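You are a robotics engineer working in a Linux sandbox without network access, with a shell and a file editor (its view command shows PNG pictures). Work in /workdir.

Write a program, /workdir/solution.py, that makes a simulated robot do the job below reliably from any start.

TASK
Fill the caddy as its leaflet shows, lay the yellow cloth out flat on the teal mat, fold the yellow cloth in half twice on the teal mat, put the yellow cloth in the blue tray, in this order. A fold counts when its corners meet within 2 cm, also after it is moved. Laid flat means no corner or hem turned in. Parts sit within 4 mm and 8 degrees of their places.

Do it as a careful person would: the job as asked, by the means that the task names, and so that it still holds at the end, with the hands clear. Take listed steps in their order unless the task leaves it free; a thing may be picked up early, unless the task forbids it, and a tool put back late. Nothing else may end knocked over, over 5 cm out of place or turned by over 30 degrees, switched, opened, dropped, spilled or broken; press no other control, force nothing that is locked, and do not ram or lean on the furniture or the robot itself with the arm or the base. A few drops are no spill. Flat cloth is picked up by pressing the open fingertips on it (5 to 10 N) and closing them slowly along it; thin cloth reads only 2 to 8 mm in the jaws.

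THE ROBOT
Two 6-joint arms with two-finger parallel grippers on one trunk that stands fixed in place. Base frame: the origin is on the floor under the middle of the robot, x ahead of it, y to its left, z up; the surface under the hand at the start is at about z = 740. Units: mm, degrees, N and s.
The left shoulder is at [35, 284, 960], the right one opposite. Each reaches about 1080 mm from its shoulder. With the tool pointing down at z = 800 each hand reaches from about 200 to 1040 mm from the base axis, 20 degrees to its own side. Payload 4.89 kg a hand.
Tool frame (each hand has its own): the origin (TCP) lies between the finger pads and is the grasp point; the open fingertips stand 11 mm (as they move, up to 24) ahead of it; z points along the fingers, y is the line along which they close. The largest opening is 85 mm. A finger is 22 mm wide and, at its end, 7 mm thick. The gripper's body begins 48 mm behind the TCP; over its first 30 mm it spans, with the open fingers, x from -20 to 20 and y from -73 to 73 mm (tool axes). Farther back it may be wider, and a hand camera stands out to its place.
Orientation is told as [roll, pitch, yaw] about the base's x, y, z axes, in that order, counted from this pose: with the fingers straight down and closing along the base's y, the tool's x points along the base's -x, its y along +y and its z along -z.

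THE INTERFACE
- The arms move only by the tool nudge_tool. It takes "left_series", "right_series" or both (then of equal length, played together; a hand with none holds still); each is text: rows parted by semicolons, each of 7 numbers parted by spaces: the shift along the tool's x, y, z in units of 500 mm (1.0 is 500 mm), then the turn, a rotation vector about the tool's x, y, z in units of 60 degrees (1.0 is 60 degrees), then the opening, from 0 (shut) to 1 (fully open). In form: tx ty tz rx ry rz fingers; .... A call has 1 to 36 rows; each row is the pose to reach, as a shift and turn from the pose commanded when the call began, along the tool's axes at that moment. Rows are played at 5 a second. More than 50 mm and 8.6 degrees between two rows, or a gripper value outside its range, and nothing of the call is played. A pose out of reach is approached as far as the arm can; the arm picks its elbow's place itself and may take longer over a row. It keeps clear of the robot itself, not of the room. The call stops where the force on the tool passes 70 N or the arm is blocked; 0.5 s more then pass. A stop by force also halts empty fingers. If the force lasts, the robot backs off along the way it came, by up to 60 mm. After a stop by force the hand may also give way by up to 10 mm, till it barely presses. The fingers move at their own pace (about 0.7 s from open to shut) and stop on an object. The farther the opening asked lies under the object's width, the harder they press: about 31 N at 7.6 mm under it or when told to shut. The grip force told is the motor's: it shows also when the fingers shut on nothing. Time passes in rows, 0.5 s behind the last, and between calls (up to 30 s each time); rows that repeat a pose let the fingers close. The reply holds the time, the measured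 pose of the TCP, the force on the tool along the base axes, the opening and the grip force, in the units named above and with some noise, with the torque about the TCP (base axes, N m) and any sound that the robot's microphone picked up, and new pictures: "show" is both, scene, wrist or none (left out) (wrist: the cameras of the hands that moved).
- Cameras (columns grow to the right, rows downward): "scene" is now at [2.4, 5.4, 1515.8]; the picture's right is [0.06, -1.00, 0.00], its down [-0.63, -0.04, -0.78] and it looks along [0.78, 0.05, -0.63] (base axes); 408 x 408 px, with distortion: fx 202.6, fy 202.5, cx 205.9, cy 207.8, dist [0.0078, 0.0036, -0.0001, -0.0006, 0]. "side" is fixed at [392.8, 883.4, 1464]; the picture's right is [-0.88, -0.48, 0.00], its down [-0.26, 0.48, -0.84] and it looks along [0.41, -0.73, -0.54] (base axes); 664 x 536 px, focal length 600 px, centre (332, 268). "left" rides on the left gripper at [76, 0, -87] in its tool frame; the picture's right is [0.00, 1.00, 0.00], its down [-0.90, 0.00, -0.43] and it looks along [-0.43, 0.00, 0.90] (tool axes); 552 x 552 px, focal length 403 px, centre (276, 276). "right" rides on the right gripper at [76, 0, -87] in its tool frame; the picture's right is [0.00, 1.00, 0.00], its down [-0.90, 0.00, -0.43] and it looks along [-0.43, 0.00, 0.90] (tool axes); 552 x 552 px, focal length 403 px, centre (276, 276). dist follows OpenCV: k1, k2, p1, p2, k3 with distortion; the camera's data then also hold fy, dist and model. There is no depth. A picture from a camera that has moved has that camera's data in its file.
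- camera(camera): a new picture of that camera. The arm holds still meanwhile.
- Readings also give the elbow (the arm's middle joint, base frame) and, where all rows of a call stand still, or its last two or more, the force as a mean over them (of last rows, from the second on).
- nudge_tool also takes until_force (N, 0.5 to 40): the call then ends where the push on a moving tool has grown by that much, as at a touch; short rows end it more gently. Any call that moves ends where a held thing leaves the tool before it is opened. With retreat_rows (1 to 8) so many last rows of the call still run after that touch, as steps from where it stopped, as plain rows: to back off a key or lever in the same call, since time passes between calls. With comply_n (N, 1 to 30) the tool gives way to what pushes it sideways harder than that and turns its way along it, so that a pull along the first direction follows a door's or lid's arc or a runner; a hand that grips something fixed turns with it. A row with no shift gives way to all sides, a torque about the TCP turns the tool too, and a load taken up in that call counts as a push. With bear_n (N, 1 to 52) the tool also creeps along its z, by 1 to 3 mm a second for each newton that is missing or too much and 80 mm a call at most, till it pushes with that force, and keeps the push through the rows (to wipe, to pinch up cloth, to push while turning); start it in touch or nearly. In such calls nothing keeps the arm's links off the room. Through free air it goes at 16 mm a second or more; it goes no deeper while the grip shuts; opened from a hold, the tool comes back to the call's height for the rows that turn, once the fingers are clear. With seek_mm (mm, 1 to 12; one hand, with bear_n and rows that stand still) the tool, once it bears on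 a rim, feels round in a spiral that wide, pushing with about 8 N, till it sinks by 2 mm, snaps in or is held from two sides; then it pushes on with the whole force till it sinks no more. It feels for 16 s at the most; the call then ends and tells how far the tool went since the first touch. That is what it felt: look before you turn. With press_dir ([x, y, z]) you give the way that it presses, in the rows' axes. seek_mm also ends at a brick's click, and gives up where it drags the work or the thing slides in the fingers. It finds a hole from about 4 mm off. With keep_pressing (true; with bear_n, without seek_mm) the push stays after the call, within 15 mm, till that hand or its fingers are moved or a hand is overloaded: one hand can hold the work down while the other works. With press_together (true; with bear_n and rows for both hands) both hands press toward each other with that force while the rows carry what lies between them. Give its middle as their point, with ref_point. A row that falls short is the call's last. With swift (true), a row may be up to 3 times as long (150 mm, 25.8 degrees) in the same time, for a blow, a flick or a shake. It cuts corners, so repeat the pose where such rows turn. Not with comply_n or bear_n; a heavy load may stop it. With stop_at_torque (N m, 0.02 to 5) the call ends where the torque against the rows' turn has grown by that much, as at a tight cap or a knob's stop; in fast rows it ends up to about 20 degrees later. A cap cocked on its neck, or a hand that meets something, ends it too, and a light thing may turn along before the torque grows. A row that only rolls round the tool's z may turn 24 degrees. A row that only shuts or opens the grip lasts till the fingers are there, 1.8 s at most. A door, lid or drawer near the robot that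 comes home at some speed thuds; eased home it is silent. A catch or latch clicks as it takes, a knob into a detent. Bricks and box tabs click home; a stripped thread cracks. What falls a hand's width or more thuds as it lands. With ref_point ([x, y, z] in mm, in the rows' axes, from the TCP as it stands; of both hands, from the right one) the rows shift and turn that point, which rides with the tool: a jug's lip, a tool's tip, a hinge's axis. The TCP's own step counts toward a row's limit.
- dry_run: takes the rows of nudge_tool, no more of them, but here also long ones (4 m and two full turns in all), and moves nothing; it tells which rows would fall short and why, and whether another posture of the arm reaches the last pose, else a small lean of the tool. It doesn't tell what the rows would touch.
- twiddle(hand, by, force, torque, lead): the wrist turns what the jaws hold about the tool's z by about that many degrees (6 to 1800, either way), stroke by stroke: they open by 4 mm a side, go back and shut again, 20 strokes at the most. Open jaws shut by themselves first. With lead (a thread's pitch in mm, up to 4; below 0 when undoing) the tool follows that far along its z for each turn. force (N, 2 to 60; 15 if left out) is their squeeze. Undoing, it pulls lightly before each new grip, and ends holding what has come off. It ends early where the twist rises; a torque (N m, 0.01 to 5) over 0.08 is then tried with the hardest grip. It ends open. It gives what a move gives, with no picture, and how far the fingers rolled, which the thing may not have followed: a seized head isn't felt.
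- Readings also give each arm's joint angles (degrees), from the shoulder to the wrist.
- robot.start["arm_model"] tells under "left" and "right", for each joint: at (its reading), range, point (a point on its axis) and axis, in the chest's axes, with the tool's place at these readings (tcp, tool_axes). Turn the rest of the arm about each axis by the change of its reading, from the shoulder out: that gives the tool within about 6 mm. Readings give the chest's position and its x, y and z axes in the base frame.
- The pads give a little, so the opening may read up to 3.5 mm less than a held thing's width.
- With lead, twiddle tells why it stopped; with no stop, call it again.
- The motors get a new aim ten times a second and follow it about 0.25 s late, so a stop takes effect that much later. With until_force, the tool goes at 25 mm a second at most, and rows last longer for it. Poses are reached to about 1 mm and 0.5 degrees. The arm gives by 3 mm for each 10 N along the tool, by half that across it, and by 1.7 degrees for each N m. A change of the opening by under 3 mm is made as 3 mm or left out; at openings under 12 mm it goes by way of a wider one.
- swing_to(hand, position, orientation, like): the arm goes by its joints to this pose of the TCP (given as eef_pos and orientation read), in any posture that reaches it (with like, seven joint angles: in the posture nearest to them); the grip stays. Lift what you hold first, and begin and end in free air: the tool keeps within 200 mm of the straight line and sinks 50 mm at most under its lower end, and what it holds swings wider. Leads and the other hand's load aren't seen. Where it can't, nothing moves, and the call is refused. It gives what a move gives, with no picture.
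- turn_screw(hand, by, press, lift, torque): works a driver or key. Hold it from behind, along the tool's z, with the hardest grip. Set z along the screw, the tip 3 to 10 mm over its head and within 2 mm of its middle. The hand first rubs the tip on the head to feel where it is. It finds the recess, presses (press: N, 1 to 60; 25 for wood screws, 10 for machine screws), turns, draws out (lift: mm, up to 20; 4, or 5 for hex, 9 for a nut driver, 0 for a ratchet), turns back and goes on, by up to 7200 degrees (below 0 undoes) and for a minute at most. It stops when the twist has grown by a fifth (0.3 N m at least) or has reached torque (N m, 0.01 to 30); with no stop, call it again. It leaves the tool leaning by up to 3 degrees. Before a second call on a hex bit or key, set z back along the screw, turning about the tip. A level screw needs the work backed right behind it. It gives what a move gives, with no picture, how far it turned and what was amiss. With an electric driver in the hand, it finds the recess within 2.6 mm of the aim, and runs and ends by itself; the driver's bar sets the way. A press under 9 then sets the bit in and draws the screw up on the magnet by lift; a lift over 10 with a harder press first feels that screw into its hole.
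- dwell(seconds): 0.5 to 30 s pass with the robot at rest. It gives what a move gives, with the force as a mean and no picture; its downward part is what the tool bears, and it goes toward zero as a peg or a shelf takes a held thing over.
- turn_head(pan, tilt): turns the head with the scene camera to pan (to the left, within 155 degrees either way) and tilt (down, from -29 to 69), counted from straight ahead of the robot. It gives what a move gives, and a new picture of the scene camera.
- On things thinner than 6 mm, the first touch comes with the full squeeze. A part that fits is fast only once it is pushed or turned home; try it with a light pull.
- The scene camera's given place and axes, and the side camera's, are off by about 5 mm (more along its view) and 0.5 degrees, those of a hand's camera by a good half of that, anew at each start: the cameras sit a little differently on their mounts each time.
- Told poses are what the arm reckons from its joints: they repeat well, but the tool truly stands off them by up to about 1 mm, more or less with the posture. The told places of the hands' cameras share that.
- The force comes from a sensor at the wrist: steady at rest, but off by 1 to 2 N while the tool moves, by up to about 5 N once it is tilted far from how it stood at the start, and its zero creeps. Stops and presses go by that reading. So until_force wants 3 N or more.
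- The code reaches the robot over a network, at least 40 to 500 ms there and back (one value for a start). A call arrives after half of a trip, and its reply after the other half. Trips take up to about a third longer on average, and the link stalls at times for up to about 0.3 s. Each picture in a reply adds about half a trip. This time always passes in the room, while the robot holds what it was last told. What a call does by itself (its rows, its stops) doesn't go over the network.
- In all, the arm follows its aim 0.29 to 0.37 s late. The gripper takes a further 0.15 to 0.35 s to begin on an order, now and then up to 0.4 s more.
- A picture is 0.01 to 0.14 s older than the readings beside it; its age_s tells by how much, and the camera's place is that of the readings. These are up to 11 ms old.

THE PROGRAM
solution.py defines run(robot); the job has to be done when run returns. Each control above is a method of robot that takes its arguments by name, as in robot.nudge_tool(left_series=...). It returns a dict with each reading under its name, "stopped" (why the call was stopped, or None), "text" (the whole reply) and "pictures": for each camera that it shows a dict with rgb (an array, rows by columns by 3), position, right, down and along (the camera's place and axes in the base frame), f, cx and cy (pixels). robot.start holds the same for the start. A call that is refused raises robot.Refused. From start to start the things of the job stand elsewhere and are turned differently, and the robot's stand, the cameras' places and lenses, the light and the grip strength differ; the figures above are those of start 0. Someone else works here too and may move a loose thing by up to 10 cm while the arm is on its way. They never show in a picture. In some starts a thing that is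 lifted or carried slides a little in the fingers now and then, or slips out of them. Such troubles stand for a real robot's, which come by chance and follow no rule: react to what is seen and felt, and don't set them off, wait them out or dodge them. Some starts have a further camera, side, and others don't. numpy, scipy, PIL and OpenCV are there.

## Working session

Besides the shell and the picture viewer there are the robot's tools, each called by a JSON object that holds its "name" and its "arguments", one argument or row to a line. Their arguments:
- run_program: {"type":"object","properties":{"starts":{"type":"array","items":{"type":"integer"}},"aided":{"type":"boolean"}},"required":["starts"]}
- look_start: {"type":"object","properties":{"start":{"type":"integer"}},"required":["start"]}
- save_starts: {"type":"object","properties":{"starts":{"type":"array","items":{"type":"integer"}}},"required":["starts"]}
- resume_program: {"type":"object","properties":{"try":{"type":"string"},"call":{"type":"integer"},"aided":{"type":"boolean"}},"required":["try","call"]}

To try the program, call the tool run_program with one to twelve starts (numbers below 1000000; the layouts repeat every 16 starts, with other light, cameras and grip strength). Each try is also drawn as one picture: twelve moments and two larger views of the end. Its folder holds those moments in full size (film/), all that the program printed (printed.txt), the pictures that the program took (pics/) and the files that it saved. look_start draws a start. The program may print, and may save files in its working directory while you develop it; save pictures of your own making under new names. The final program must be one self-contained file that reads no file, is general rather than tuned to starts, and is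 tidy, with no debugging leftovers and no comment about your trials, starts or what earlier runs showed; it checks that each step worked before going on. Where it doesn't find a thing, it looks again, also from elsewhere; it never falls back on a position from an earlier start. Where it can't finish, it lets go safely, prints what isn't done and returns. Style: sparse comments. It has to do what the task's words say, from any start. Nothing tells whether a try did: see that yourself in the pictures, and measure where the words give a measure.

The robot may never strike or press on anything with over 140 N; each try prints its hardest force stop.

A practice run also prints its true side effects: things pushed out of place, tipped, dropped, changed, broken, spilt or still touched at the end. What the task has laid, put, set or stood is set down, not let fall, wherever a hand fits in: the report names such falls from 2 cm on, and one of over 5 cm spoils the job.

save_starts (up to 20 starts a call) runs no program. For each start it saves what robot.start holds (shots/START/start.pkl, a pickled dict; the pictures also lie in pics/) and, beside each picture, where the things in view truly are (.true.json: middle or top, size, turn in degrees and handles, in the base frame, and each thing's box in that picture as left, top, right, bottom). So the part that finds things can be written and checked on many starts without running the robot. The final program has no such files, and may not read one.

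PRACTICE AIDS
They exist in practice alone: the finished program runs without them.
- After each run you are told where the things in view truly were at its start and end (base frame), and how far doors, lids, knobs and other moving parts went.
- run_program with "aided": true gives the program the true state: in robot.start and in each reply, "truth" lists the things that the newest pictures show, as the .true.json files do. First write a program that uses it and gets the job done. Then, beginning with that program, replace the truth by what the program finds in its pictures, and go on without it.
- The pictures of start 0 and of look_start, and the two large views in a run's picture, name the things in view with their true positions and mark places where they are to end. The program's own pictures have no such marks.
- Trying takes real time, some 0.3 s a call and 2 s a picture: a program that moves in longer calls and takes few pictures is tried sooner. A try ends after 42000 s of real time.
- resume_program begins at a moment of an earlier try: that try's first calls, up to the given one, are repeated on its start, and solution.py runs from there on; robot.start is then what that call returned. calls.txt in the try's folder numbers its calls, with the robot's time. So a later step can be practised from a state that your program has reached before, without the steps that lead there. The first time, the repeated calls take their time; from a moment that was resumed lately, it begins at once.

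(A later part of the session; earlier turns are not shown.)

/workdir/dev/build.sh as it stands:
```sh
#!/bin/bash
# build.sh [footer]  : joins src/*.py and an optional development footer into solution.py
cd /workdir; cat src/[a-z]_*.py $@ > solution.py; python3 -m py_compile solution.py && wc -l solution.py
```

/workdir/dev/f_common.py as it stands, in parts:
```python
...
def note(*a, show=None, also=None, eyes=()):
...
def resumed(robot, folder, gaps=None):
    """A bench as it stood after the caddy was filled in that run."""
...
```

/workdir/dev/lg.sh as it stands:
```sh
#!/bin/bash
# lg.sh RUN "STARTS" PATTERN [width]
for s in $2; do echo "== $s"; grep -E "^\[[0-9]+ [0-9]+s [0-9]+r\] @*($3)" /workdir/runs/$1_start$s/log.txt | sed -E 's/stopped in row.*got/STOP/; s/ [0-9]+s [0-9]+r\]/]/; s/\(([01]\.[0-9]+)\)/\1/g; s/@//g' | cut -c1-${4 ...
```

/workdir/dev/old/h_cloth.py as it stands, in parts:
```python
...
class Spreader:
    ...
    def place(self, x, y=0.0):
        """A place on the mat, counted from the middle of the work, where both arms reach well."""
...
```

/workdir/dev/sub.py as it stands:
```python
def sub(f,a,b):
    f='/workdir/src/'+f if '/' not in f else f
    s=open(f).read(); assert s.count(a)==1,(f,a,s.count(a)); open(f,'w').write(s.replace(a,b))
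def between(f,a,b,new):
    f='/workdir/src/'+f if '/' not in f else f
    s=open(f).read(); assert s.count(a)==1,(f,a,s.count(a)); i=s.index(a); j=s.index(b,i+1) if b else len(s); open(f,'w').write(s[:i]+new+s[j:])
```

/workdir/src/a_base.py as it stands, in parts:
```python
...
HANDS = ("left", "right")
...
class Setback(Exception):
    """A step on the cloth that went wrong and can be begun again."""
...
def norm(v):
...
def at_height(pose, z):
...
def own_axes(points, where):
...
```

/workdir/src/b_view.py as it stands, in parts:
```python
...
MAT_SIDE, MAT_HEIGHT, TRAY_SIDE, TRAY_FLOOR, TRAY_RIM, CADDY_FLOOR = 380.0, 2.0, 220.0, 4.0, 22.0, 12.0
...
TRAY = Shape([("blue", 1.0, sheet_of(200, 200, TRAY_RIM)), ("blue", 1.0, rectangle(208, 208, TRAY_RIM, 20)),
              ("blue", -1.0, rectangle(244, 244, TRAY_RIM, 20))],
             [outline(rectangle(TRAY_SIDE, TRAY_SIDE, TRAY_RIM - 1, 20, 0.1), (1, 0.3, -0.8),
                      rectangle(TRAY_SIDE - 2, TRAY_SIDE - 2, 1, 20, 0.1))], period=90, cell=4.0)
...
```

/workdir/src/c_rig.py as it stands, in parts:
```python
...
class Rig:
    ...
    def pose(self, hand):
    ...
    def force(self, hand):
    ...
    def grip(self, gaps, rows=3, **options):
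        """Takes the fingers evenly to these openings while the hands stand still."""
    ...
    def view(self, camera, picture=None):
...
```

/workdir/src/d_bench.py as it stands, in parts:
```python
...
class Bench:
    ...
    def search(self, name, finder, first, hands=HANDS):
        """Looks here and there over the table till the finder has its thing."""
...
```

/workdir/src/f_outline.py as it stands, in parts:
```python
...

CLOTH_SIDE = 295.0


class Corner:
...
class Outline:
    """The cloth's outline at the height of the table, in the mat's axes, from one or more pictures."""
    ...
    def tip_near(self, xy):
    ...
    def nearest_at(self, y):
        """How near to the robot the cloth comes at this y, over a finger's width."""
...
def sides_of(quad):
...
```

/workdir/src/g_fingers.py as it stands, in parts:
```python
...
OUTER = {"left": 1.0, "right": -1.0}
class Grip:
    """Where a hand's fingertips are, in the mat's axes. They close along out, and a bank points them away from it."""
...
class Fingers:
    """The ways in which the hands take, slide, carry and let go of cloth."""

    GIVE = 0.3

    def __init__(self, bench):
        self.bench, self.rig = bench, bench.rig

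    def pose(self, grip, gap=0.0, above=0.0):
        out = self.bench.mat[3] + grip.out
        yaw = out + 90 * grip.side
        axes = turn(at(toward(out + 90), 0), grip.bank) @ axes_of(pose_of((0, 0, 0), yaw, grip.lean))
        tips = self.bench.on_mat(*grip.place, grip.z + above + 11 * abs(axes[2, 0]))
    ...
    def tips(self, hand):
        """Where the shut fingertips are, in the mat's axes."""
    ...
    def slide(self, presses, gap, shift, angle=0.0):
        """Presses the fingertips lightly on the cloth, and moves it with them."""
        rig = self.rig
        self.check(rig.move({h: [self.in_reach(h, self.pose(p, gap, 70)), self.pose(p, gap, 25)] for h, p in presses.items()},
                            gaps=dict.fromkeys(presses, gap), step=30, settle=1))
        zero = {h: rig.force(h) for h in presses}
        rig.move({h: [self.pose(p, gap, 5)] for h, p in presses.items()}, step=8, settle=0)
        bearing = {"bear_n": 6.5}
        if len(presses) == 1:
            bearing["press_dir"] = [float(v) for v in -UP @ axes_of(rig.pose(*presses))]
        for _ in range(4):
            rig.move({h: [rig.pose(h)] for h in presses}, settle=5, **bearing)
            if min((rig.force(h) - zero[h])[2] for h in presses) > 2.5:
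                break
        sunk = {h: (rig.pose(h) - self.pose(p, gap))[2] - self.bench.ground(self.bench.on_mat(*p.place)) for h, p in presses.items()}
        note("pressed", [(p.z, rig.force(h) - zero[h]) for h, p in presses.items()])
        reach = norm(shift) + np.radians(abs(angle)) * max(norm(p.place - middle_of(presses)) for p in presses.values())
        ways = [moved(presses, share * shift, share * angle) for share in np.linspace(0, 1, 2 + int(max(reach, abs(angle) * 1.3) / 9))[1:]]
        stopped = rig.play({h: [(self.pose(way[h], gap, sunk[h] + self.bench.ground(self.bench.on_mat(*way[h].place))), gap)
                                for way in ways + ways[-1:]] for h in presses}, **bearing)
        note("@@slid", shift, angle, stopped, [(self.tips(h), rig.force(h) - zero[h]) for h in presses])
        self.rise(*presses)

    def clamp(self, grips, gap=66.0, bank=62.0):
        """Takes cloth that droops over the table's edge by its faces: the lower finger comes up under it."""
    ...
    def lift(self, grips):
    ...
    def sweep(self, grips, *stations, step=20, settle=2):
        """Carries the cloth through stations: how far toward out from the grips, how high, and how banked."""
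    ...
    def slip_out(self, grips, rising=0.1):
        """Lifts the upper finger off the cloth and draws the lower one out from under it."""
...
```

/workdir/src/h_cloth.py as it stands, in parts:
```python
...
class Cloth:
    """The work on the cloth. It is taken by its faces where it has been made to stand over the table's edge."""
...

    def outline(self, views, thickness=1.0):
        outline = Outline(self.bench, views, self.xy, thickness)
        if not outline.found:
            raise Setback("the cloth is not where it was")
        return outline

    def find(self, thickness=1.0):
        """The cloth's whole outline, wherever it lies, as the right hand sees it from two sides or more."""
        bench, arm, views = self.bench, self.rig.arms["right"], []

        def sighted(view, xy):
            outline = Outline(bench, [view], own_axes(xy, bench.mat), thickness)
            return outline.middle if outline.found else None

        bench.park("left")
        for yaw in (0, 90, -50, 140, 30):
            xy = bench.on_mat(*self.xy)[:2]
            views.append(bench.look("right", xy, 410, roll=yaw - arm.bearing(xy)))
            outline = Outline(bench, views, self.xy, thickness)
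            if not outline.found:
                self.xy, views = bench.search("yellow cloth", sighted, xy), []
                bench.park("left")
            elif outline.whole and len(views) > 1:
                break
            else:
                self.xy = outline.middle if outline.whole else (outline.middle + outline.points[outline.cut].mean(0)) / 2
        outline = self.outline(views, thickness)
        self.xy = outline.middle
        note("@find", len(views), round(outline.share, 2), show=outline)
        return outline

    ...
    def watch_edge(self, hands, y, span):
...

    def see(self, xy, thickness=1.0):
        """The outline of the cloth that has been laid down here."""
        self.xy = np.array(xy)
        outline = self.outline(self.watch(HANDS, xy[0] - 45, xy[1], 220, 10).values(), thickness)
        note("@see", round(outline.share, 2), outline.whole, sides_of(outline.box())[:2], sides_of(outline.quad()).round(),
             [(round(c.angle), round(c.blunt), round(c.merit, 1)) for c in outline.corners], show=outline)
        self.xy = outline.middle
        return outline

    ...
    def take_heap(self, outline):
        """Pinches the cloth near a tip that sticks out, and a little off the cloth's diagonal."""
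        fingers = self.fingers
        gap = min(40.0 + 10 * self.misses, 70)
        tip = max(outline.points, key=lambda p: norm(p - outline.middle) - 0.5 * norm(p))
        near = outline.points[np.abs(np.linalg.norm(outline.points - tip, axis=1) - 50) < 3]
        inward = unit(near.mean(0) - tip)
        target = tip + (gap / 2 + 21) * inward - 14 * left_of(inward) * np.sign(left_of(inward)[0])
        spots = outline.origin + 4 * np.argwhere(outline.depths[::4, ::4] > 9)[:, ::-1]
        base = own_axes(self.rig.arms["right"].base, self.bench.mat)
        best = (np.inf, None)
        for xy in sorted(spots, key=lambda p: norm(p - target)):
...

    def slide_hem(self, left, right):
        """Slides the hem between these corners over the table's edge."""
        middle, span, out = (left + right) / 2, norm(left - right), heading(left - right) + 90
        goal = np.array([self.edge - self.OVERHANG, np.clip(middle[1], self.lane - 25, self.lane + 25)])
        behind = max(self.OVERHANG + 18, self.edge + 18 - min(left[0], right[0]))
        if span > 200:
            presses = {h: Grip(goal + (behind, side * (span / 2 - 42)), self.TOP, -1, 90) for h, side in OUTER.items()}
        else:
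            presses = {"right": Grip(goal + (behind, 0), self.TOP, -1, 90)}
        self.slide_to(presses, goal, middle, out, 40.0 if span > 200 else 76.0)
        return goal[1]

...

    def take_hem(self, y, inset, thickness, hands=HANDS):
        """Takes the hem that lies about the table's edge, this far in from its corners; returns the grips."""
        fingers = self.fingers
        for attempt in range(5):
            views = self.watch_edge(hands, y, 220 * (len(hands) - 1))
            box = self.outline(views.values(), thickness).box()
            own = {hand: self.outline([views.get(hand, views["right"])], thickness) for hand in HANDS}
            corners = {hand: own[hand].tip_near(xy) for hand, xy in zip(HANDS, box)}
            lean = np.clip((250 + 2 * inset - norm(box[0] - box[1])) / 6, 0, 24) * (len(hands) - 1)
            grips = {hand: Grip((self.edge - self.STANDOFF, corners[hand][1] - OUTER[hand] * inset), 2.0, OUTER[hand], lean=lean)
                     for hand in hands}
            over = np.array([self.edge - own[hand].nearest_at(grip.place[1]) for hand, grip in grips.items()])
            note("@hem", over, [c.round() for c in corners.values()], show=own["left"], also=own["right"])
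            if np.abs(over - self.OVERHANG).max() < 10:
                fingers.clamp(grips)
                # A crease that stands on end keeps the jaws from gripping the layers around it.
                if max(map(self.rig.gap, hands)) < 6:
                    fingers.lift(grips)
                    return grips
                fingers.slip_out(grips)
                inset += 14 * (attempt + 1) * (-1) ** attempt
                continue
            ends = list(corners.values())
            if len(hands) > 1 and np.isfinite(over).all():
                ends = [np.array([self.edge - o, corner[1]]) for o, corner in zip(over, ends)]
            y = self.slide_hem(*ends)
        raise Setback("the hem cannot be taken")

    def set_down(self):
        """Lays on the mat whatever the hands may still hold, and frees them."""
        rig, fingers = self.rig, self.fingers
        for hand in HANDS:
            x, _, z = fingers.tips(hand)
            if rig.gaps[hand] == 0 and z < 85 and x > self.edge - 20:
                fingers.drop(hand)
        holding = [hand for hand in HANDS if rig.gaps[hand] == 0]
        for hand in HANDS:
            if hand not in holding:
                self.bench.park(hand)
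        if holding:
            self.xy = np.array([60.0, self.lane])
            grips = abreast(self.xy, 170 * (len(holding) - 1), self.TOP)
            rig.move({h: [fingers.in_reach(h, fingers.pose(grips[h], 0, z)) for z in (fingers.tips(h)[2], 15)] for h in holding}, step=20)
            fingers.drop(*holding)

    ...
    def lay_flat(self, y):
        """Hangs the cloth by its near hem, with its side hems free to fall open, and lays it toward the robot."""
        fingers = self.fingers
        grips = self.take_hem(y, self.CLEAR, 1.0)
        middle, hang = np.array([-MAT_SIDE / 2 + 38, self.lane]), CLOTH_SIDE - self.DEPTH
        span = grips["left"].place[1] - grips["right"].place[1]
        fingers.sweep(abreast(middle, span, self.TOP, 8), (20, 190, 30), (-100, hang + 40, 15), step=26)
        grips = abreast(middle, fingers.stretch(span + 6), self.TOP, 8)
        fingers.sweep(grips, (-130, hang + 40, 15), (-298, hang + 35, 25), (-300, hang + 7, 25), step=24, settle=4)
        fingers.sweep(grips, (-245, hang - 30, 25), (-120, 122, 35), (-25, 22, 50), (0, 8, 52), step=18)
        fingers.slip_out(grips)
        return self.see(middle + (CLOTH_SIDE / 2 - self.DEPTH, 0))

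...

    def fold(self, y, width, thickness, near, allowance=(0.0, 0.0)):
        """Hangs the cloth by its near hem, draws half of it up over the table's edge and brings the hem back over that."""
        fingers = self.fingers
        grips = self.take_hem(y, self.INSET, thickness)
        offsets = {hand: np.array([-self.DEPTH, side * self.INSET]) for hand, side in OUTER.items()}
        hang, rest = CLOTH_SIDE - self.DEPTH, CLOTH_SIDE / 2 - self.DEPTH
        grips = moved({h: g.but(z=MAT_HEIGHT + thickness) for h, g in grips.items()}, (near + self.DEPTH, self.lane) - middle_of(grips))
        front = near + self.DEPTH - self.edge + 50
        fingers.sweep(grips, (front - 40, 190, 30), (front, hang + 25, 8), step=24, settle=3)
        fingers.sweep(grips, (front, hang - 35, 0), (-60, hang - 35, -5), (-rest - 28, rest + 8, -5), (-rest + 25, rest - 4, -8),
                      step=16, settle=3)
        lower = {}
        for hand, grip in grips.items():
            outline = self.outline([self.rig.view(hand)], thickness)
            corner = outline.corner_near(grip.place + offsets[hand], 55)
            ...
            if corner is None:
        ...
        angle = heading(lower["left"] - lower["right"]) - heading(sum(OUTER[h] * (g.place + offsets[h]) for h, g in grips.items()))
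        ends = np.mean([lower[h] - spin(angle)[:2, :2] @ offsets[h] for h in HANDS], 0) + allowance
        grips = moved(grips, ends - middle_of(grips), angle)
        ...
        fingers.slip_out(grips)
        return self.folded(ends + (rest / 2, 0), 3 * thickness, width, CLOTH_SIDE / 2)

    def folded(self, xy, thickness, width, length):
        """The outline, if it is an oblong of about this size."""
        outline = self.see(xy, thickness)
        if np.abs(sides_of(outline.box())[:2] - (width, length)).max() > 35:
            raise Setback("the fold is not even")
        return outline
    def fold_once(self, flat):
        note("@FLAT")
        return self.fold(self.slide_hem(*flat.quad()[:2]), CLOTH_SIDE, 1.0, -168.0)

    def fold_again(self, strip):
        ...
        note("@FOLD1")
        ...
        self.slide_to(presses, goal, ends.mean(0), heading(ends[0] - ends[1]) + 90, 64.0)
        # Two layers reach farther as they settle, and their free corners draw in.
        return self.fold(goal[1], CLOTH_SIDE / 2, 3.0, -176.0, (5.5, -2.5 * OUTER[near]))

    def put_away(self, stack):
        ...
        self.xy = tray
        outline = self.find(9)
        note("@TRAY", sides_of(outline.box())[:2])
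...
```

```bash
cd /workdir && PYTHONPATH=dev python3 - <<'E'
from sub import *
sub('g_fingers.py','''    GIVE = 0.3
''','''    GIVE, BEAR, PACE = 0.3, 6.5, 9.0
''')
sub('g_fingers.py','{"bear_n": 6.5}','{"bear_n": self.BEAR}')
sub('g_fingers.py','abs(angle) * 1.3) / 9))','abs(angle) * 1.3) / self.PACE))')
E
cat > dev/f_x.py <<'E'
def run(robot):
    try:
        bench = resumed(robot, FOLDER); c = Cloth(bench); f = c.fingers
        note("@@begin")
        setup(c)
        grips = c.take_hem(Y0, CLOTH_SIDE / 4, 6.0, ["right"])
        f.sweep(grips, (-60, 110, 35), (-90, 200, 10))
    except Exception:
        note(_tb.format_exc()); print(_tb.format_exc()[-200:]); note("@@end")
    print(_re.sub(r" \d+s \d+r", "", open("log.txt").read()))
E
cat > dev/f_y.py <<'E'
FOLDER, Y0 = "042_start29", -20.0
def setup(c):
    pass
E
dev/build.sh dev/f_common.py dev/f_x.py dev/f_y.py
```

```text
1989 solution.py
```

{"name": "resume_program", "arguments": {
  "try": "042_start29",
  "call": 547,
  "aided": true
}}

```text
start 29: the program ran to its end; ended at 1344 s after 21 calls; force stops 0; side effects: pour cloth is still touched; picture: runs/043_start29/film.png
truly, at the start (base frame, mm): pouring caddy middle [886.0, 447.0, 762.0], turned -160.0 degrees; three-well mould middle [793.0, -15.0, 750.0], turned 20.0 degrees; pink silicone cup middle [831.0, 171.0, 773.0], turned 139.0 degrees; pink mica pot middle [658.0, 106.0, 762.0], turned -159.0 degrees; pink stirring rod middle [658.0, 333.0, 800.0], turned 21.0 degrees; white silicone cup middle [937.0, 131.0, 773.0], turned -99.0 degrees; white mica pot middle [703.0, 209.0, 762.0], turned -118.0 degrees; white stirring rod middle [637.0, 385.0, 800.0], turned 21.0 degrees; yellow cloth middle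 [985.0, -227.0, 764.0], its own corners [[918.0, -233.0, 741.0], [997.0, -319.0, 745.0], [968.0, -317.0, 741.0], [972.0, -110.0, 741.0]], 20% lying open; teal mat top [820.0, 100.0, 742.0], turned -90.0 degrees; pour tray top [730.0, -235.0, 744.0], turned -90.0 degrees; rod block middle [648.0, 359.0, 757.0], turned -69.0 degrees; blue tray middle [730.0, -235.0, 751.0], turned -90.0 degrees
truly, at the end (base frame, mm): pouring caddy middle [886.0, 447.0, 762.0], turned -160.0 degrees; three-well mould middle [871.0, 491.0, 760.0], turned -160.0 degrees; pink silicone cup middle [974.0, 434.0, 783.0], turned 164.0 degrees; pink mica pot middle [951.0, 520.0, 772.0], turned -118.0 degrees; pink stirring rod middle [926.0, 408.0, 807.0], turned 82.0 degrees; white silicone cup middle [827.0, 382.0, 783.0], turned -71.0 degrees; white mica pot middle [790.0, 462.0, 772.0], turned -90.0 degrees; white stirring rod middle [881.0, 392.0, 807.0], turned 121.0 degrees; yellow cloth middle [667.0, 76.0, 867.0], its own corners [[673.0, 15.0, 784.0], [669.0, 1.0, 821.0], [658.0, 20.0, 789.0], [663.0, 24.0, 784.0]], 7% lying open; teal mat top [820.0, 100.0, 742.0], turned -90.0 degrees; pour tray top [730.0, -235.0, 744.0], turned -90.0 degrees; rod block middle [647.0, 359.0, 757.0], turned -69.0 degrees; blue tray middle [730.0, -235.0, 751.0], turned -90.0 degrees
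[0] @@begin | T -26,-92,5 -35,-92,6 -28,-92,3 -30,-91,4 o=0.27 d=9,8,2,4,3,5
[3] @hem [-60.3] [[-179, 53], [-177, -93]] | T -28,-92,5 -37,-92,6 -30,-92,3 -32,-91,4 o=0.27 d=9,8,2,4,3,5
[6] pressed [(3.0, [-1.6, -0.7, 6.5])] | 
[7] @@slid [-85.6 -0.8] -1.06 None [([-222 , -20.2, -7.1], [1.9, -0.4, 5.4])] | T -101,-83,7 -122,-91,6 -99,-80,5 -102,-80,5 o=0.26 d=22,26,3,4,4,23
[11] @hem [16.7] [[-269, 44], [-248, -97]] | T -101,-83,6 -121,-91,6 -99,-80,5 -102,-80,5 o=0.27 d=22,25,3,3,4,22
[13] @@under [[-243.5, -23.3]] | T -101,-83,6 -121,-91,6 -99,-80,5 -102,-80,5 o=0.27 d=22,25,3,3,4,22
[15] @@scooped | T -101,-83,6 -121,-91,6 -99,-80,4 -102,-80,5 o=0.27 d=22,25,3,3,4,22
[17] @@clamped [2.1] | T -101,-83,6 -137,-91,6 -100,-81,4 -103,-80,5 o=0.27 d=37,38,3,4,3,36
[19] swept (-8, 45, 55) [(2.1, [-236, -23, 43])] | 
[20] @@swept (-90, 200, 10) [(2.1, [-153, -23, 202])] | T -148,-85,44 -151,-100,81 -164,-80,49 -158,-76,44 o=0.07 d=40,40,9,13,17,45
```

```bash
cd /workdir && cat > dev/f_y.py <<'E'
FOLDER, Y0 = "042_start29", -20.0
def setup(c):
    play = c.rig.play
    def chunks(rows, **o):
        own = rows["right"]
        if "bear_n" in o and norm(own[0][0][:2] - own[-1][0][:2]) > 30:
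            for k in range(0, len(own), 2):
                z = c.rig.pose("right")[2]
                s = play({"right": [(at_height(p, z), g) for p, g in own[k:k + 2]]}, **o)
                note("@@piece", c.fingers.tips("right"), c.rig.force("right"), c.rig.reply["right_ft_torque"], eyes=["right"])
            return s
        return play(rows, **o)
    c.rig.play = chunks
E
dev/build.sh dev/f_common.py dev/f_x.py dev/f_y.py
```

```text
1999 solution.py
```

{"name": "resume_program", "arguments": {
  "try": "042_start29",
  "call": 547,
  "aided": true
}}

```text
start 29: the program ran to its end; ended at 1354 s after 32 calls; force stops 0; side effects: pour cloth is still touched; picture: runs/044_start29/film.png
truly, at the start (base frame, mm): pouring caddy middle [886.0, 447.0, 762.0], turned -160.0 degrees; three-well mould middle [793.0, -15.0, 750.0], turned 20.0 degrees; pink silicone cup middle [831.0, 171.0, 773.0], turned 139.0 degrees; pink mica pot middle [658.0, 106.0, 762.0], turned -159.0 degrees; pink stirring rod middle [658.0, 333.0, 800.0], turned 21.0 degrees; white silicone cup middle [937.0, 131.0, 773.0], turned -99.0 degrees; white mica pot middle [703.0, 209.0, 762.0], turned -118.0 degrees; white stirring rod middle [637.0, 385.0, 800.0], turned 21.0 degrees; yellow cloth middle [985.0, -227.0, 764.0], its own corners [[918.0, -233.0, 741.0], [997.0, -319.0, 745.0], [968.0, -317.0, 741.0], [972.0, -110.0, 741.0]], 20% lying open; teal mat top [820.0, 100.0, 742.0], turned -90.0 degrees; pour tray top [730.0, -235.0, 744.0], turned -90.0 degrees; rod block middle [648.0, 359.0, 757.0], turned -69.0 degrees; blue tray middle [730.0, -235.0, 751.0], turned -90.0 degrees
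truly, at the end (base frame, mm): pouring caddy middle [886.0, 447.0, 762.0], turned -160.0 degrees; three-well mould middle [871.0, 491.0, 760.0], turned -160.0 degrees; pink silicone cup middle [974.0, 434.0, 783.0], turned 164.0 degrees; pink mica pot middle [951.0, 520.0, 772.0], turned -118.0 degrees; pink stirring rod middle [926.0, 408.0, 807.0], turned 82.0 degrees; white silicone cup middle [827.0, 382.0, 783.0], turned -71.0 degrees; white mica pot middle [790.0, 462.0, 772.0], turned -90.0 degrees; white stirring rod middle [881.0, 392.0, 807.0], turned 121.0 degrees; yellow cloth middle [667.0, 79.0, 871.0], its own corners [[663.0, 23.0, 785.0], [675.0, 3.0, 819.0], [638.0, 30.0, 793.0], [650.0, 32.0, 787.0]], 7% lying open; teal mat top [820.0, 100.0, 742.0], turned -90.0 degrees; pour tray top [730.0, -235.0, 744.0], turned -90.0 degrees; rod block middle [647.0, 359.0, 757.0], turned -69.0 degrees; blue tray middle [730.0, -235.0, 751.0], turned -90.0 degrees
[0] @@begin | T -26,-92,5 -35,-92,6 -28,-92,3 -30,-91,4 o=0.27 d=9,8,2,4,3,5
[3] @hem [-61] [[-179, 53], [-176, -93]] | T -28,-93,5 -36,-92,6 -29,-92,3 -32,-91,4 o=0.27 d=8,8,3,5,2,5
[6] pressed [(3.0, [-1.5, -0.8, 6.9])] | 
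[7] @@piece [-152.6 -19.7 -5.2] [1.3 0.2 6.1] [0.0, -0.06, 0.01] | T -43,-93,5 -52,-93,6 -45,-93,3 -47,-92,4 o=0.27 d=9,8,2,4,3,5
[9] @@piece [-170.7 -19.5 -5.2] [0.9 -0.3 5.8] [0.02, -0.1, 0.02] | T -62,-93,5 -70,-93,6 -63,-92,3 -66,-92,4 o=0.27 d=8,8,3,4,2,5
[11] @@piece [-188.3 -18.5 -5.1] [0.9 -0.6 5.1] [0.08, -0.06, 0.01] | T -79,-92,5 -88,-92,6 -81,-91,3 -83,-91,4 o=0.26 d=9,8,2,4,3,5
[13] @@piece [-205.5 -19.8 -5.7] [0.6 -0.2 3.8] [0.02, -0.06, 0.01] | T -87,-86,5 -105,-92,6 -89,-85,3 -92,-85,4 o=0.26 d=19,18,3,5,3,15
[15] @@piece [-222.5 -19.3 -7.2] [0.9 -0.9 4.5] [0.07, -0.05, 0.0] | T -102,-81,7 -121,-89,6 -99,-78,5 -102,-78,5 o=0.26 d=21,25,3,4,5,22
[17] @@piece [-222.6 -19.8 -7.3] [0.1 0.7 5.5] [0.03, -0.12, 0.03] | T -103,-82,7 -122,-90,6 -100,-78,5 -103,-78,6 o=0.27 d=21,25,3,4,5,22
[18] @@slid [-85.9 -0.6] -0.83 None [([-222.6, -19.8, -7.3], [0.6, 1 , 5.4])] | T -103,-82,7 -122,-90,6 -100,-78,5 -103,-78,6 o=0.27 d=21,25,3,4,5,22
[22] @hem [17.2] [[-269, 45], [-248, -96]] | T -102,-82,6 -121,-90,6 -100,-79,5 -103,-79,5 o=0.27 d=21,24,3,3,4,21
[24] @@under [[-243.5, -22.7]] | T -102,-82,6 -121,-90,6 -100,-79,5 -103,-79,5 o=0.27 d=21,24,3,3,4,21
[26] @@scooped | T -102,-82,6 -121,-90,6 -100,-79,5 -103,-79,5 o=0.27 d=21,24,3,3,4,21
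[28] @@clamped [2.3] | T -102,-81,6 -127,-92,5 -100,-78,4 -103,-78,5 o=0.27 d=27,30,3,3,4,28
[30] swept (-8, 45, 55) [(2.3, [-236, -23, 43])] | 
[31] @@swept (-90, 200, 10) [(2.3, [-153, -21, 202])] | T -159,-77,45 -144,-97,79 -183,-70,53 -172,-68,47 o=0.07 d=42,54,13,16,26,51
```

```bash
cd /workdir && PYTHONPATH=dev python3 - <<'E'
from sub import *
sub('h_cloth.py','''        else:
            presses = {"right": Grip(goal + (behind, 0), self.TOP, -1, 90)}
''','''        else:
            if middle[0] + behind > -MAT_SIDE / 2 - 12:
                # Fingertips that step off the mat would drag the top layer alone.
                behind = -MAT_SIDE / 2 + 15 - goal[0]
            presses = {"right": Grip(goal + (behind, 0), self.TOP, -1, 90)}
''')
E
cat > dev/f_y.py <<'E'
FOLDER, Y0 = "042_start29", -20.0
def setup(c):
    pass
E
dev/build.sh dev/f_common.py dev/f_x.py dev/f_y.py
```

```text
1992 solution.py
```

{"name": "resume_program", "arguments": {
  "try": "042_start29",
  "call": 547,
  "aided": true
}}

```text
start 29: the program ran to its end; ended at 1344 s after 21 calls; force stops 0; side effects: pour cloth is still touched; picture: runs/045_start29/film.png
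truly, at the start (base frame, mm): pouring caddy middle [886.0, 447.0, 762.0], turned -160.0 degrees; three-well mould middle [793.0, -15.0, 750.0], turned 20.0 degrees; pink silicone cup middle [831.0, 171.0, 773.0], turned 139.0 degrees; pink mica pot middle [658.0, 106.0, 762.0], turned -159.0 degrees; pink stirring rod middle [658.0, 333.0, 800.0], turned 21.0 degrees; white silicone cup middle [937.0, 131.0, 773.0], turned -99.0 degrees; white mica pot middle [703.0, 209.0, 762.0], turned -118.0 degrees; white stirring rod middle [637.0, 385.0, 800.0], turned 21.0 degrees; yellow cloth middle [985.0, -227.0, 764.0], its own corners [[918.0, -233.0, 741.0], [997.0, -319.0, 745.0], [968.0, -317.0, 741.0], [972.0, -110.0, 741.0]], 20% lying open; teal mat top [820.0, 100.0, 742.0], turned -90.0 degrees; pour tray top [730.0, -235.0, 744.0], turned -90.0 degrees; rod block middle [648.0, 359.0, 757.0], turned -69.0 degrees; blue tray middle [730.0, -235.0, 751.0], turned -90.0 degrees
truly, at the end (base frame, mm): pouring caddy middle [886.0, 447.0, 762.0], turned -160.0 degrees; three-well mould middle [871.0, 491.0, 760.0], turned -160.0 degrees; pink silicone cup middle [974.0, 434.0, 783.0], turned 164.0 degrees; pink mica pot middle [951.0, 520.0, 772.0], turned -118.0 degrees; pink stirring rod middle [926.0, 408.0, 807.0], turned 82.0 degrees; white silicone cup middle [827.0, 382.0, 783.0], turned -71.0 degrees; white mica pot middle [790.0, 462.0, 772.0], turned -90.0 degrees; white stirring rod middle [881.0, 392.0, 807.0], turned 121.0 degrees; yellow cloth middle [668.0, 79.0, 875.0], its own corners [[678.0, 11.0, 799.0], [679.0, 15.0, 807.0], [659.0, 7.0, 807.0], [665.0, 16.0, 800.0]], 6% lying open; teal mat top [820.0, 100.0, 742.0], turned -90.0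 degrees; pour tray top [730.0, -235.0, 744.0], turned -90.0 degrees; rod block middle [647.0, 359.0, 757.0], turned -69.0 degrees; blue tray middle [730.0, -235.0, 751.0], turned -90.0 degrees
[0] @@begin | T -26,-92,5 -35,-92,6 -28,-92,3 -30,-91,4 o=0.27 d=9,8,2,4,3,5
[3] @hem [-61] [[-179, 53], [-176, -93]] | T -28,-93,5 -36,-92,6 -29,-92,3 -32,-91,4 o=0.27 d=8,8,3,5,2,5
[6] pressed [(3.0, [0.8, 0.1, 5.9])] | 
[7] @@slid [-85.9 -1.3] -0.83 None [([-173.7, -19.6, -5.2], [2.4, 0.5, 6.9])] | T -113,-94,6 -122,-93,7 -114,-93,4 -117,-92,5 o=0.26 d=9,9,3,5,2,5
[11] @hem [26] [[-266, 51], [-264, -95]] | T -114,-94,5 -123,-94,6 -116,-93,3 -118,-93,4 o=0.26 d=9,8,2,4,3,5
[13] @@under [[-243.5, -21.1]] | T -114,-94,5 -123,-94,6 -116,-93,3 -118,-93,4 o=0.26 d=9,8,2,4,3,5
[15] @@scooped | T -114,-94,5 -123,-94,6 -116,-93,3 -118,-93,4 o=0.26 d=9,8,2,4,3,5
[17] @@clamped [2.7] | T -114,-94,5 -123,-94,6 -116,-93,3 -119,-93,4 o=0.26 d=9,8,3,5,3,5
[19] swept (-8, 45, 55) [(2.7, [-236, -21, 47])] | 
[20] @@swept (-90, 200, 10) [(2.3, [-153, -21, 202])] | T -148,-89,59 -145,-85,67 -164,-93,67 -159,-84,60 o=0.06 d=9,21,12,12,18,16
```

```bash
cd /workdir && python3 - <<'E'
import re,glob,collections
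G=collections.defaultdict(list)
for d in sorted(glob.glob('runs/04[12]_start*')):
    st='spread'
    for l in open(d+'/log.txt'):
        for t in ('FLAT','FOLD1','FOLD2'):
            if '@'+t in l: st=t
        if '@TRAY' in l or 'SETBACK' in l: st='spread'
        m=re.search(r'clamped \[(.*?)\]',l)
        if m: G[st]+=[float(v) for v in m[1].split(',')]
for k,v in G.items(): print(k,sorted(collections.Counter(v).items()))
E
python3 dev/fstat.py 042 | head -30
```

```text
spread [(0.0, 7), (0.9, 1), (1.0, 2), (1.1, 2), (1.2, 1), (1.3, 1), (1.4, 1), (1.5, 37), (1.6, 82), (1.7, 56), (1.8, 8), (1.9, 8), (2.0, 19), (2.1, 4), (2.3, 10), (2.4, 2), (2.6, 1), (2.7, 1), (3.1, 1), (3.3, 1), (11.2, 1)]
FLAT [(1.5, 14), (1.6, 22), (1.7, 16), (1.8, 4)]
FOLD1 [(1.6, 1), (1.8, 1), (1.9, 9), (2.0, 35), (2.1, 6), (2.3, 1), (2.4, 2), (2.5, 1)]
FOLD2 [(2.0, 1), (2.1, 1), (2.4, 1), (2.5, 1), (2.7, 4), (2.8, 5), (2.9, 2), (3.1, 3), (3.2, 4), (3.3, 5)]
042:17 F1 over 23.6 25    hemx [-259 -259] hangz [328 326] | lowmove   0,  2  -8,  0 | placed   0,  3   0, -5 | end  -2,  5  -3, -3  
042:17 F2 over 23.4 22.8  hemx [-259 -258] hangz [332 330] | lowmove   0,  0   0,  0 | placed   6,  1   7,  2 | end   3,  3   0,  5 | lo-lo  -2,  6   0,  5
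042:17 F1 over 23 24.7    hemx [-263 -262] hangz [324 327] | lowmove   2,  0  -3, -2 | placed   2,  0   1,  6 | end  -1,  1  -1,  5  
042:17 F2 over 24.3 24    hemx [-258 -261] hangz [325 331] | lowmove  -1,  0   0,  0 | placed   7,  3   6,  5 | end   4,  3  -2,  5 | lo-lo  -1,  0   3,  2
042:18 F1 over 24.7 20.1  hemx [-256 -254] hangz [327 324] | lowmove -11,  3   2,  0 | placed   8,  4   2, -3 | end   8,  5   1, -4  
042:18 F2 over 25.3 26.7  hemx [-261 -257] hangz [329 326] | lowmove   0,  0   0,  0 | placed   7,  5  12,  6 | end   4,  3   8,  6 | lo-lo   2,  1   2,  1
042:18 F1 over 24 24.3    hemx [-259 -258] hangz [325 328] | lowmove  -2,  1   0,  0 | placed   4,  2   1, -3 | end   2,  3  -2, -4  
042:18 F2 over 23.7 24.1  hemx [-259 -255] hangz [330 327] | lowmove   0,  0  -1,  0 | placed   7,  4  11,  2 | end   5,  3   6,  3 | lo-lo   1,  1   1,  1
042:19 F1 over 21 23.7    hemx [-256 -255] hangz [323 325] | lowmove  -3,  2   0, -1 | placed   5,  1   2, -2 | end   3,  1   0, -4  
042:19 F2 over 23 24.5    hemx [-259 -257] hangz [329 324] | lowmove   0,  0   0,  0 | placed   2,  3  13,  5 | end   0,  5   9,  9 | lo-lo   4,  7   6,  6
042:19 F1 over 24.6 23.9  hemx [-259 -256] hangz [327 329] | lowmove  -2,  2   1, -1 | placed  -1,  1  -4, -1 | end  -2,  3  -7, -4  
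042:19 F2 over 25 24.9    hemx [-261 -258] hangz [329 327] | lowmove   0,  0   0,  0 | placed   3, -1  10, -4 | end -17, -3  -8, -4 | lo-lo   2,  6   5,  4
042:21 F1 over 24.6 23.8  hemx [-259 -259] hangz [329 325] | lowmove  -4,  0  -1, -2 | placed   1, -2   2, -2 | end  -1,  1   0, -2  
042:21 F2 over 26 26      hemx [-261 -259] hangz [333 332] | lowmove   0,  0  -1,  0 | placed   7,  2   8,  1 | end   3,  3   2,  2 | lo-lo   0,  1   0,  0
042:21 F1 over 24.8 25    hemx [-258 -262] hangz [326 327] | lowmove  -1,  1   0, -1 | placed   1, -1   3, -3 | end   0,  0  -1, -4  
042:21 F2 over 25.8 25.5  hemx [-261 -257] hangz [335 333] | lowmove  -1,  0  -1,  0 | placed   0,  1   8,  0 | end  -5,  3   0,  4 | lo-lo   2, -1   4,  2
042:23 F1 over 23 24.8    hemx [-258 -254] hangz [330 331] | lowmove   0,  2  -9, -2 | placed  -2,  0   0, -2 | end  -3,  3   0, -2  
042:23 F2 over 24 24      hemx [-259 -260] hangz [331 332] | lowmove  -1,  0   0,  0 | placed   9,  1   5,  4 | end   0,  2   1,  6 | lo-lo  -1,  4  -1,  3
042:23 F1 over 22.3 23.1  hemx [-261 -254] hangz [326 328] | lowmove  -2,  1  -1,  0 | placed   3,  2   0,  0 | end   1,  2  -2, -2  
042:23 F2 over 26 25.9    hemx [-261 -258] hangz [333 330] | lowmove  -1,  0   0,  0 | placed  -1,  1   8,  2 | end  -4,  2   0,  3 | lo-lo   4,  5   7,  4
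042:26 F1 over 22.7 23    hemx [-257 -257] hangz [326 328] | lowmove  -2,  0  -9, -5 | placed   4,  7   3, -1 | end   1,  7   1,  0  
042:26 F2 over 25 25.3    hemx [-263 -262] hangz [334 332] | lowmove   0,  0   0,  0 | placed   3,  2   8,  3 | end  -3,  4   4,  6 | lo-lo   4,  0   3,  1
042:28 F1 over 21.7 24.5  hemx [-255 -261] hangz [324 327] | lowmove  -6,  0  -6, -3 | placed   0,  3   3, -1 | end  -1,  4   0, -3  
042:28 F2 over 26.4 25.7  hemx [-264 -258] hangz [333 331] | lowmove  -2,  0  -3,  0 | placed   5,  3   9,  7 | end   0,  4   2,  8 | lo-lo   0,  4   1,  4
042:28 F1 over 25.1 25.3  hemx [-255 -258] hangz [327 326] | lowmove -12,  4   4, -5 | placed   6,  7  -9,  3 | end   3,  7 -10,  2  
042:28 F2 over 27.5 26    hemx [-264 -264] hangz [333 336] | lowmove   0,  1  -1,  1 | placed   1, -4   1,-14 | end  -5, -5  -6,-12 | lo-lo   2,  5   1,  4
042:29 F1 over 21 25.4    hemx [-262 -263] hangz [325 329] | lowmove   2,  0  -6, -2 | placed  -1,  1   5,  5 | end  -3,  1   3,  4  
042:29 F2 over 23.1 25.4  hemx [-262 -260] hangz [331 326] | lowmove  -1,  1  -1,  0 | placed   5,  1   6,  1 | end  -2,  1   4,  2 | lo-lo  -2, -1  -3,  0
042:30 F1 over 23.4 22.6  hemx [-258 -252] hangz [326 328] | lowmove  -7,  4  -2,  1 | placed   4, -1   3, -4 | end   1,  0   1, -6  
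042:30 F2 over 26.3 25.8  hemx [-263 -258] hangz [334 330] | lowmove  -8, -2  -8, -1 | placed   2,  1  11,  7 | end  -4,  2   6,  7 | lo-lo   4,  8   7,  5
```

```bash
cd /workdir && python3 - <<'E'
import re,glob,collections
for d in sorted(glob.glob('runs/04[12]_start*')+glob.glob('runs/039_start*')):
    st='spread'; L=open(d+'/log.txt').read().split('\n')
    for i,l in enumerate(L):
        for t in ('FLAT','FOLD1','FOLD2'):
            if '@'+t in l: st=t
        if '@TRAY' in l or 'SETBACK' in l: st='spread'
        m=re.search(r'clamped \[(.*?)\]',l)
        if m and st=='FOLD1' and min(float(v) for v in m[1].split(','))<1.85:
            print(d); print('\n'.join(x[:200] for x in L[i-3:i+11] if re.search('hem|clamp|see|place',x)))
E
dev/lg.sh 042 "19" 'FOLD1|FOLD2|hem|clamped|placed|lower|see' 200 | tail -11
```

```text
runs/039_start5
[407 798s 2064r] @hem [24 23.2] [[-264, 63], [-264, -96]] | T 6,60,3 2,59,3 -254,55,-12 -260,58,-7 o=0.48 d=4,256,8,266,260,262
[418 815s 2112r] @@clamped [2.0, 1.6] | T 6,60,3 2,59,3 -252,55,4 -256,57,6 o=0.49 d=4,254,5,262,258,258
[433 836s 2255r] @@placed | T -178,64,2 -173,56,4 -165,67,19 -168,69,22 o=0.26 d=10,20,5,23,22,23
[440 846s 2272r] @see 0.24 True [150.9 144.6] [143 141 150 134] [(92, 3, (1.0)), (84, 4, (0.9)), (106, 2, (0.5)), (103, 4, (0.2)), (106, 3, (0.6))] | T -177,64,2 -173,56,3 -167,68,18 -165,69,18 o=0.25
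runs/041_start3
[349 684s 1571r] @hem [24.2 23.7] [[-265, 55], [-264, -100]] | T -262,48,-7 33,54,3 31,55,3 -261,51,-7 o=0.5 d=295,2,292,3,293,294
[360 700s 1603r] @@clamped [1.8, 2.1] | T -263,47,10 32,54,3 31,55,3 -258,46,7 o=0.5 d=295,1,289,6,294,290
[373 720s 1695r] @@placed | T -166,57,28 -164,62,3 -169,56,4 -162,56,24 o=0.26 d=26,8,21,6,24,22
[380 730s 1711r] @see 0.23 True [151 148.7] [135 146 154 147] [(81, 4, (0.9)), (79, 4, (0.9)), (93, 3, (1.0)), (92, 2, (1.0))] | T -167,59,5 -164,62,3 -169,56,3 -166,61,4 o=0.27 d=5,8,6,2,4,2
runs/042_start23
[738 1523s 3788r] @hem [26 25.9] [[-266, 64], [-266, -94]] | T -261,58,-12 30,61,4 28,62,3 -258,56,-13 o=0.49 d=291,2,287,4,289,289
[749 1540s 3823r] @@clamped [2.0, 1.6] | T -263,59,11 29,61,4 28,62,3 -259,56,8 o=0.49 d=292,2,287,6,291,288
[762 1562s 3907r] @@placed | T -167,65,29 -166,64,3 -172,60,5 -164,62,26 o=0.26 d=26,7,23,5,25,23
[769 1572s 3919r] @see 0.24 True [149.7 149.5] [140 148 151 147] [(83, 4, (0.9)), (86, 4, (0.9)), (97, 2, (1.0)), (87, 1, (1.0))] | T -170,66,4 -166,64,3 -172,60,3 -172,63,4 o=0.26 d=5,7,3,4,6,6
[917] clamped [2.0, 2.0] | T -257,45,7 -260,52,9 30,52,4 28,50,3 o=0.49 d=8,290,3,285,287,288
[925] lower left ([7.2, -14.9], [-168.8, 37 ], 0.83) | T -53,42,150 -53,49,151 -164,38,3 -169,34,4 o=0.26 d=7,185,6,187,184,188
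[926] lower right ([17.5, -13.4], [-158.5, -110 ], 1.0) | T -53,42,150 -53,49,151 -164,38,3 -169,34,4 o=0.26 d=7,185,6,187,184,188
[930] placed | T -159,30,24 -161,37,27 -164,38,3 -169,34,4 o=0.24 d=8,24,6,23,23,25
[937] see 0.25 True [153.9 149.4] [138 150 149 146] [(93, 3, 1.0), (80, 5, 0.9), (104, 1, 0.8), (88, 2, 1.0)] | T -177,30,3 -181,35,3 -164,38,3 -169,34,3 o=0.27 d=6,17,6,9,15,12
[937] FOLD2 | T -177,30,3 -181,35,3 -164,38,3 -169,34,3 o=0.27 d=6,17,6,9,15,12
[948] hem [-60.2] [[-184, 34], [-178, -115]] | T -29,-100,3 -26,-105,3 -43,-107,3 -39,-104,3 o=0.27 d=6,17,5,11,16,13
[956] hem [20.1] [[-263, 32], [-258, -116]] | T -109,-104,3 -106,-109,3 -125,-112,3 -121,-109,3 o=0.27 d=6,19,5,13,18,15
[962] clamped [2.0] | T -117,-106,5 -130,-112,5 -127,-112,3 -123,-109,4 o=0.25 d=14,4,5,7,12,8
[1027] clamped [3.3] | T -13,-142,3 -30,-154,3 -267,-122,-12 -266,-129,4 o=0.24 d=21,240,17,253,255,237
[1057] clamped [1.7] | T -264,85,9 -263,64,8 23,119,12 26,111,7 o=0.29 d=21,291,10,291,289,293
```

```bash
cd /workdir && PYTHONPATH=dev python3 - <<'E'
from sub import *
sub('g_fingers.py','''    GIVE, BEAR, PACE = 0.3, 6.5, 9.0
''','''    GIVE = 0.3
''')
sub('g_fingers.py','{"bear_n": self.BEAR}','{"bear_n": 6.5}')
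sub('g_fingers.py','abs(angle) * 1.3) / self.PACE))','abs(angle) * 1.3) / 9))')
sub('h_cloth.py','''    def slide_hem(self, left, right):''','''    def slide_hem(self, left, right, farther=0.0):''')
sub('h_cloth.py','''        goal = np.array([self.edge - self.OVERHANG, np.clip(middle[1], self.lane - 25, self.lane + 25)])
        behind = max(self.OVERHANG + 18, self.edge + 18 - min(left[0], right[0]))
''','''        goal = np.array([self.edge - self.OVERHANG - farther, np.clip(middle[1], self.lane - 25, self.lane + 25)])
        behind = self.edge + 18 - min(goal[0], left[0], right[0])
''')
sub('h_cloth.py','behind = -MAT_SIDE / 2 + 15 - goal[0]','behind = 15 - MAT_SIDE / 2 - goal[0]')
between('h_cloth.py','    def take_hem(self, y, inset, thickness, hands=HANDS):','    def set_down(self):','''    def take_hem(self, y, inset, layers):
        """Takes the hem that lies about the table's edge, this far in from its corners; returns the grips."""
        fingers, stacked = self.fingers, layers > 2
        hands, farther = (["right"], 4.0) if stacked else (HANDS, 0.0)
        for attempt in range(6):
            views = self.watch_edge(hands, y, 220 * (len(hands) - 1))
            box = self.outline(views.values(), layers).box()
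            own = {hand: self.outline([views.get(hand, views["right"])], layers) for hand in HANDS}
            corners = {hand: own[hand].tip_near(xy) for hand, xy in zip(HANDS, box)}
            lean = 0.0 if stacked else np.clip((250 + 2 * inset - norm(box[0] - box[1])) / 6, 0, 24)
            grips = {hand: Grip((self.edge - self.STANDOFF, corners[hand][1] - OUTER[hand] * inset), 2.0, OUTER[hand], lean=lean)
                     for hand in hands}
            over = np.array([self.edge - own[hand].nearest_at(grip.place[1]) for hand, grip in grips.items()])
            note("@hem", over, [c.round() for c in corners.values()], show=own["left"], also=own["right"])
            if over.min() > self.OVERHANG + farther - (4 if stacked else 10) and over.max() < self.OVERHANG + 10 + 2 * farther:
                fingers.clamp(grips)
                gap = max(map(self.rig.gap, hands))
                if gap > 6:
                    # A crease that stands on end keeps the jaws from gripping the layers around it.
                    inset += 14 * (attempt + 1) * (-1) ** attempt
                elif stacked and gap < 2.35 and farther < 10:
                    # The jaws have missed the inner layers.
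                    farther = 11.0
                else:
                    fingers.lift(grips)
                    return grips
                fingers.slip_out(grips)
                continue
            ends = list(corners.values())
            if not stacked and np.isfinite(over).all():
                ends = [np.array([self.edge - o, corner[1]]) for o, corner in zip(over, ends)]
            y = self.slide_hem(*ends, farther)
        raise Setback("the hem cannot be taken")

''')
s=open('src/h_cloth.py').read()
import re
for a,b in [('''    def outline(self, views, thickness=1.0):
        outline = Outline(self.bench, views, self.xy, thickness)''','''    def outline(self, views, layers=1):
        outline = Outline(self.bench, views, self.xy, THICKNESS[layers])'''),
('def find(self, thickness=1.0):','def find(self, layers=1):'),
('own_axes(xy, bench.mat), thickness)','own_axes(xy, bench.mat), THICKNESS[layers])'),
('outline = Outline(bench, views, self.xy, thickness)','outline = Outline(bench, views, self.xy, THICKNESS[layers])'),
('''        outline = self.outline(views, thickness)
        self.xy = outline.middle''','''        outline = self.outline(views, layers)
        self.xy = outline.middle'''),
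('def see(self, xy, thickness=1.0):','def see(self, xy, layers=1):'),
('220, 10).values(), thickness)','220, 10).values(), layers)'),
('self.take_hem(y, self.CLEAR, 1.0)\n        middle','self.take_hem(y, self.CLEAR, 1)\n        middle'),
('self.take_hem(y, self.CLEAR, 1.0)\n        y =','self.take_hem(y, self.CLEAR, 1)\n        y ='),
('def fold(self, y, width, thickness, near, allowance=(0.0, 0.0)):','def fold(self, y, layers, near, allowance=0.0):'),
('''        fingers = self.fingers
        grips = self.take_hem(y, self.INSET, thickness)''','''        fingers, thickness = self.fingers, THICKNESS[layers]
        grips = self.take_hem(y, self.INSET, layers)'''),
('self.outline([self.rig.view(hand)], thickness)','self.outline([self.rig.view(hand)], layers)'),
('for h in HANDS], 0) + allowance','for h in HANDS], 0) + (allowance, 0)'),
('''        return self.folded(ends + (rest / 2, 0), 3 * thickness, width, CLOTH_SIDE / 2)

    def folded(self, xy, thickness, width, length):
        """The outline, if it is an oblong of about this size."""
        outline = self.see(xy, thickness)
        if np.abs(sides_of(outline.box())[:2] - (width, length)).max() > 35:
''','''        outline = self.see(ends + (rest / 2, 0), 2 * layers)
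        if np.abs(sides_of(outline.box())[:2] - (CLOTH_SIDE / layers, CLOTH_SIDE / 2)).max() > 35:
'''),
('CLOTH_SIDE, 1.0, -168.0)','1, -168.0)'),
('''        # Two layers reach farther as they settle, and their free corners draw in.
        return self.fold(goal[1], CLOTH_SIDE / 2, 3.0, -176.0, (5.5, -2.5 * OUTER[near]))''','''        # Two layers reach farther as they settle.
        return self.fold(goal[1], 2, -176.0, allowance=5.5)'''),
('CLOTH_SIDE / 4, 6.0, ["right"])','CLOTH_SIDE / 4, 4)'),
('outline = self.find(9)','outline = self.find(4)'),
]:
    assert s.count(a)==1,a; s=s.replace(a,b)
open('src/h_cloth.py','w').write(s)
sub('f_outline.py','CLOTH_SIDE = 295.0\n','CLOTH_SIDE = 295.0\nTHICKNESS = {1: 1.0, 2: 3.0, 4: 7.0}\n')
E
grep -n "thickness" src/h_cloth.py
```

```text
319:        fingers, thickness = self.fingers, THICKNESS[layers]
323:        grips = moved({h: g.but(z=MAT_HEIGHT + thickness) for h, g in grips.items()}, (near + self.DEPTH, self.lane) - middle_of(grips))
340:        fingers.sweep(grips, (0, 9 + thickness, 50), step=10)
```

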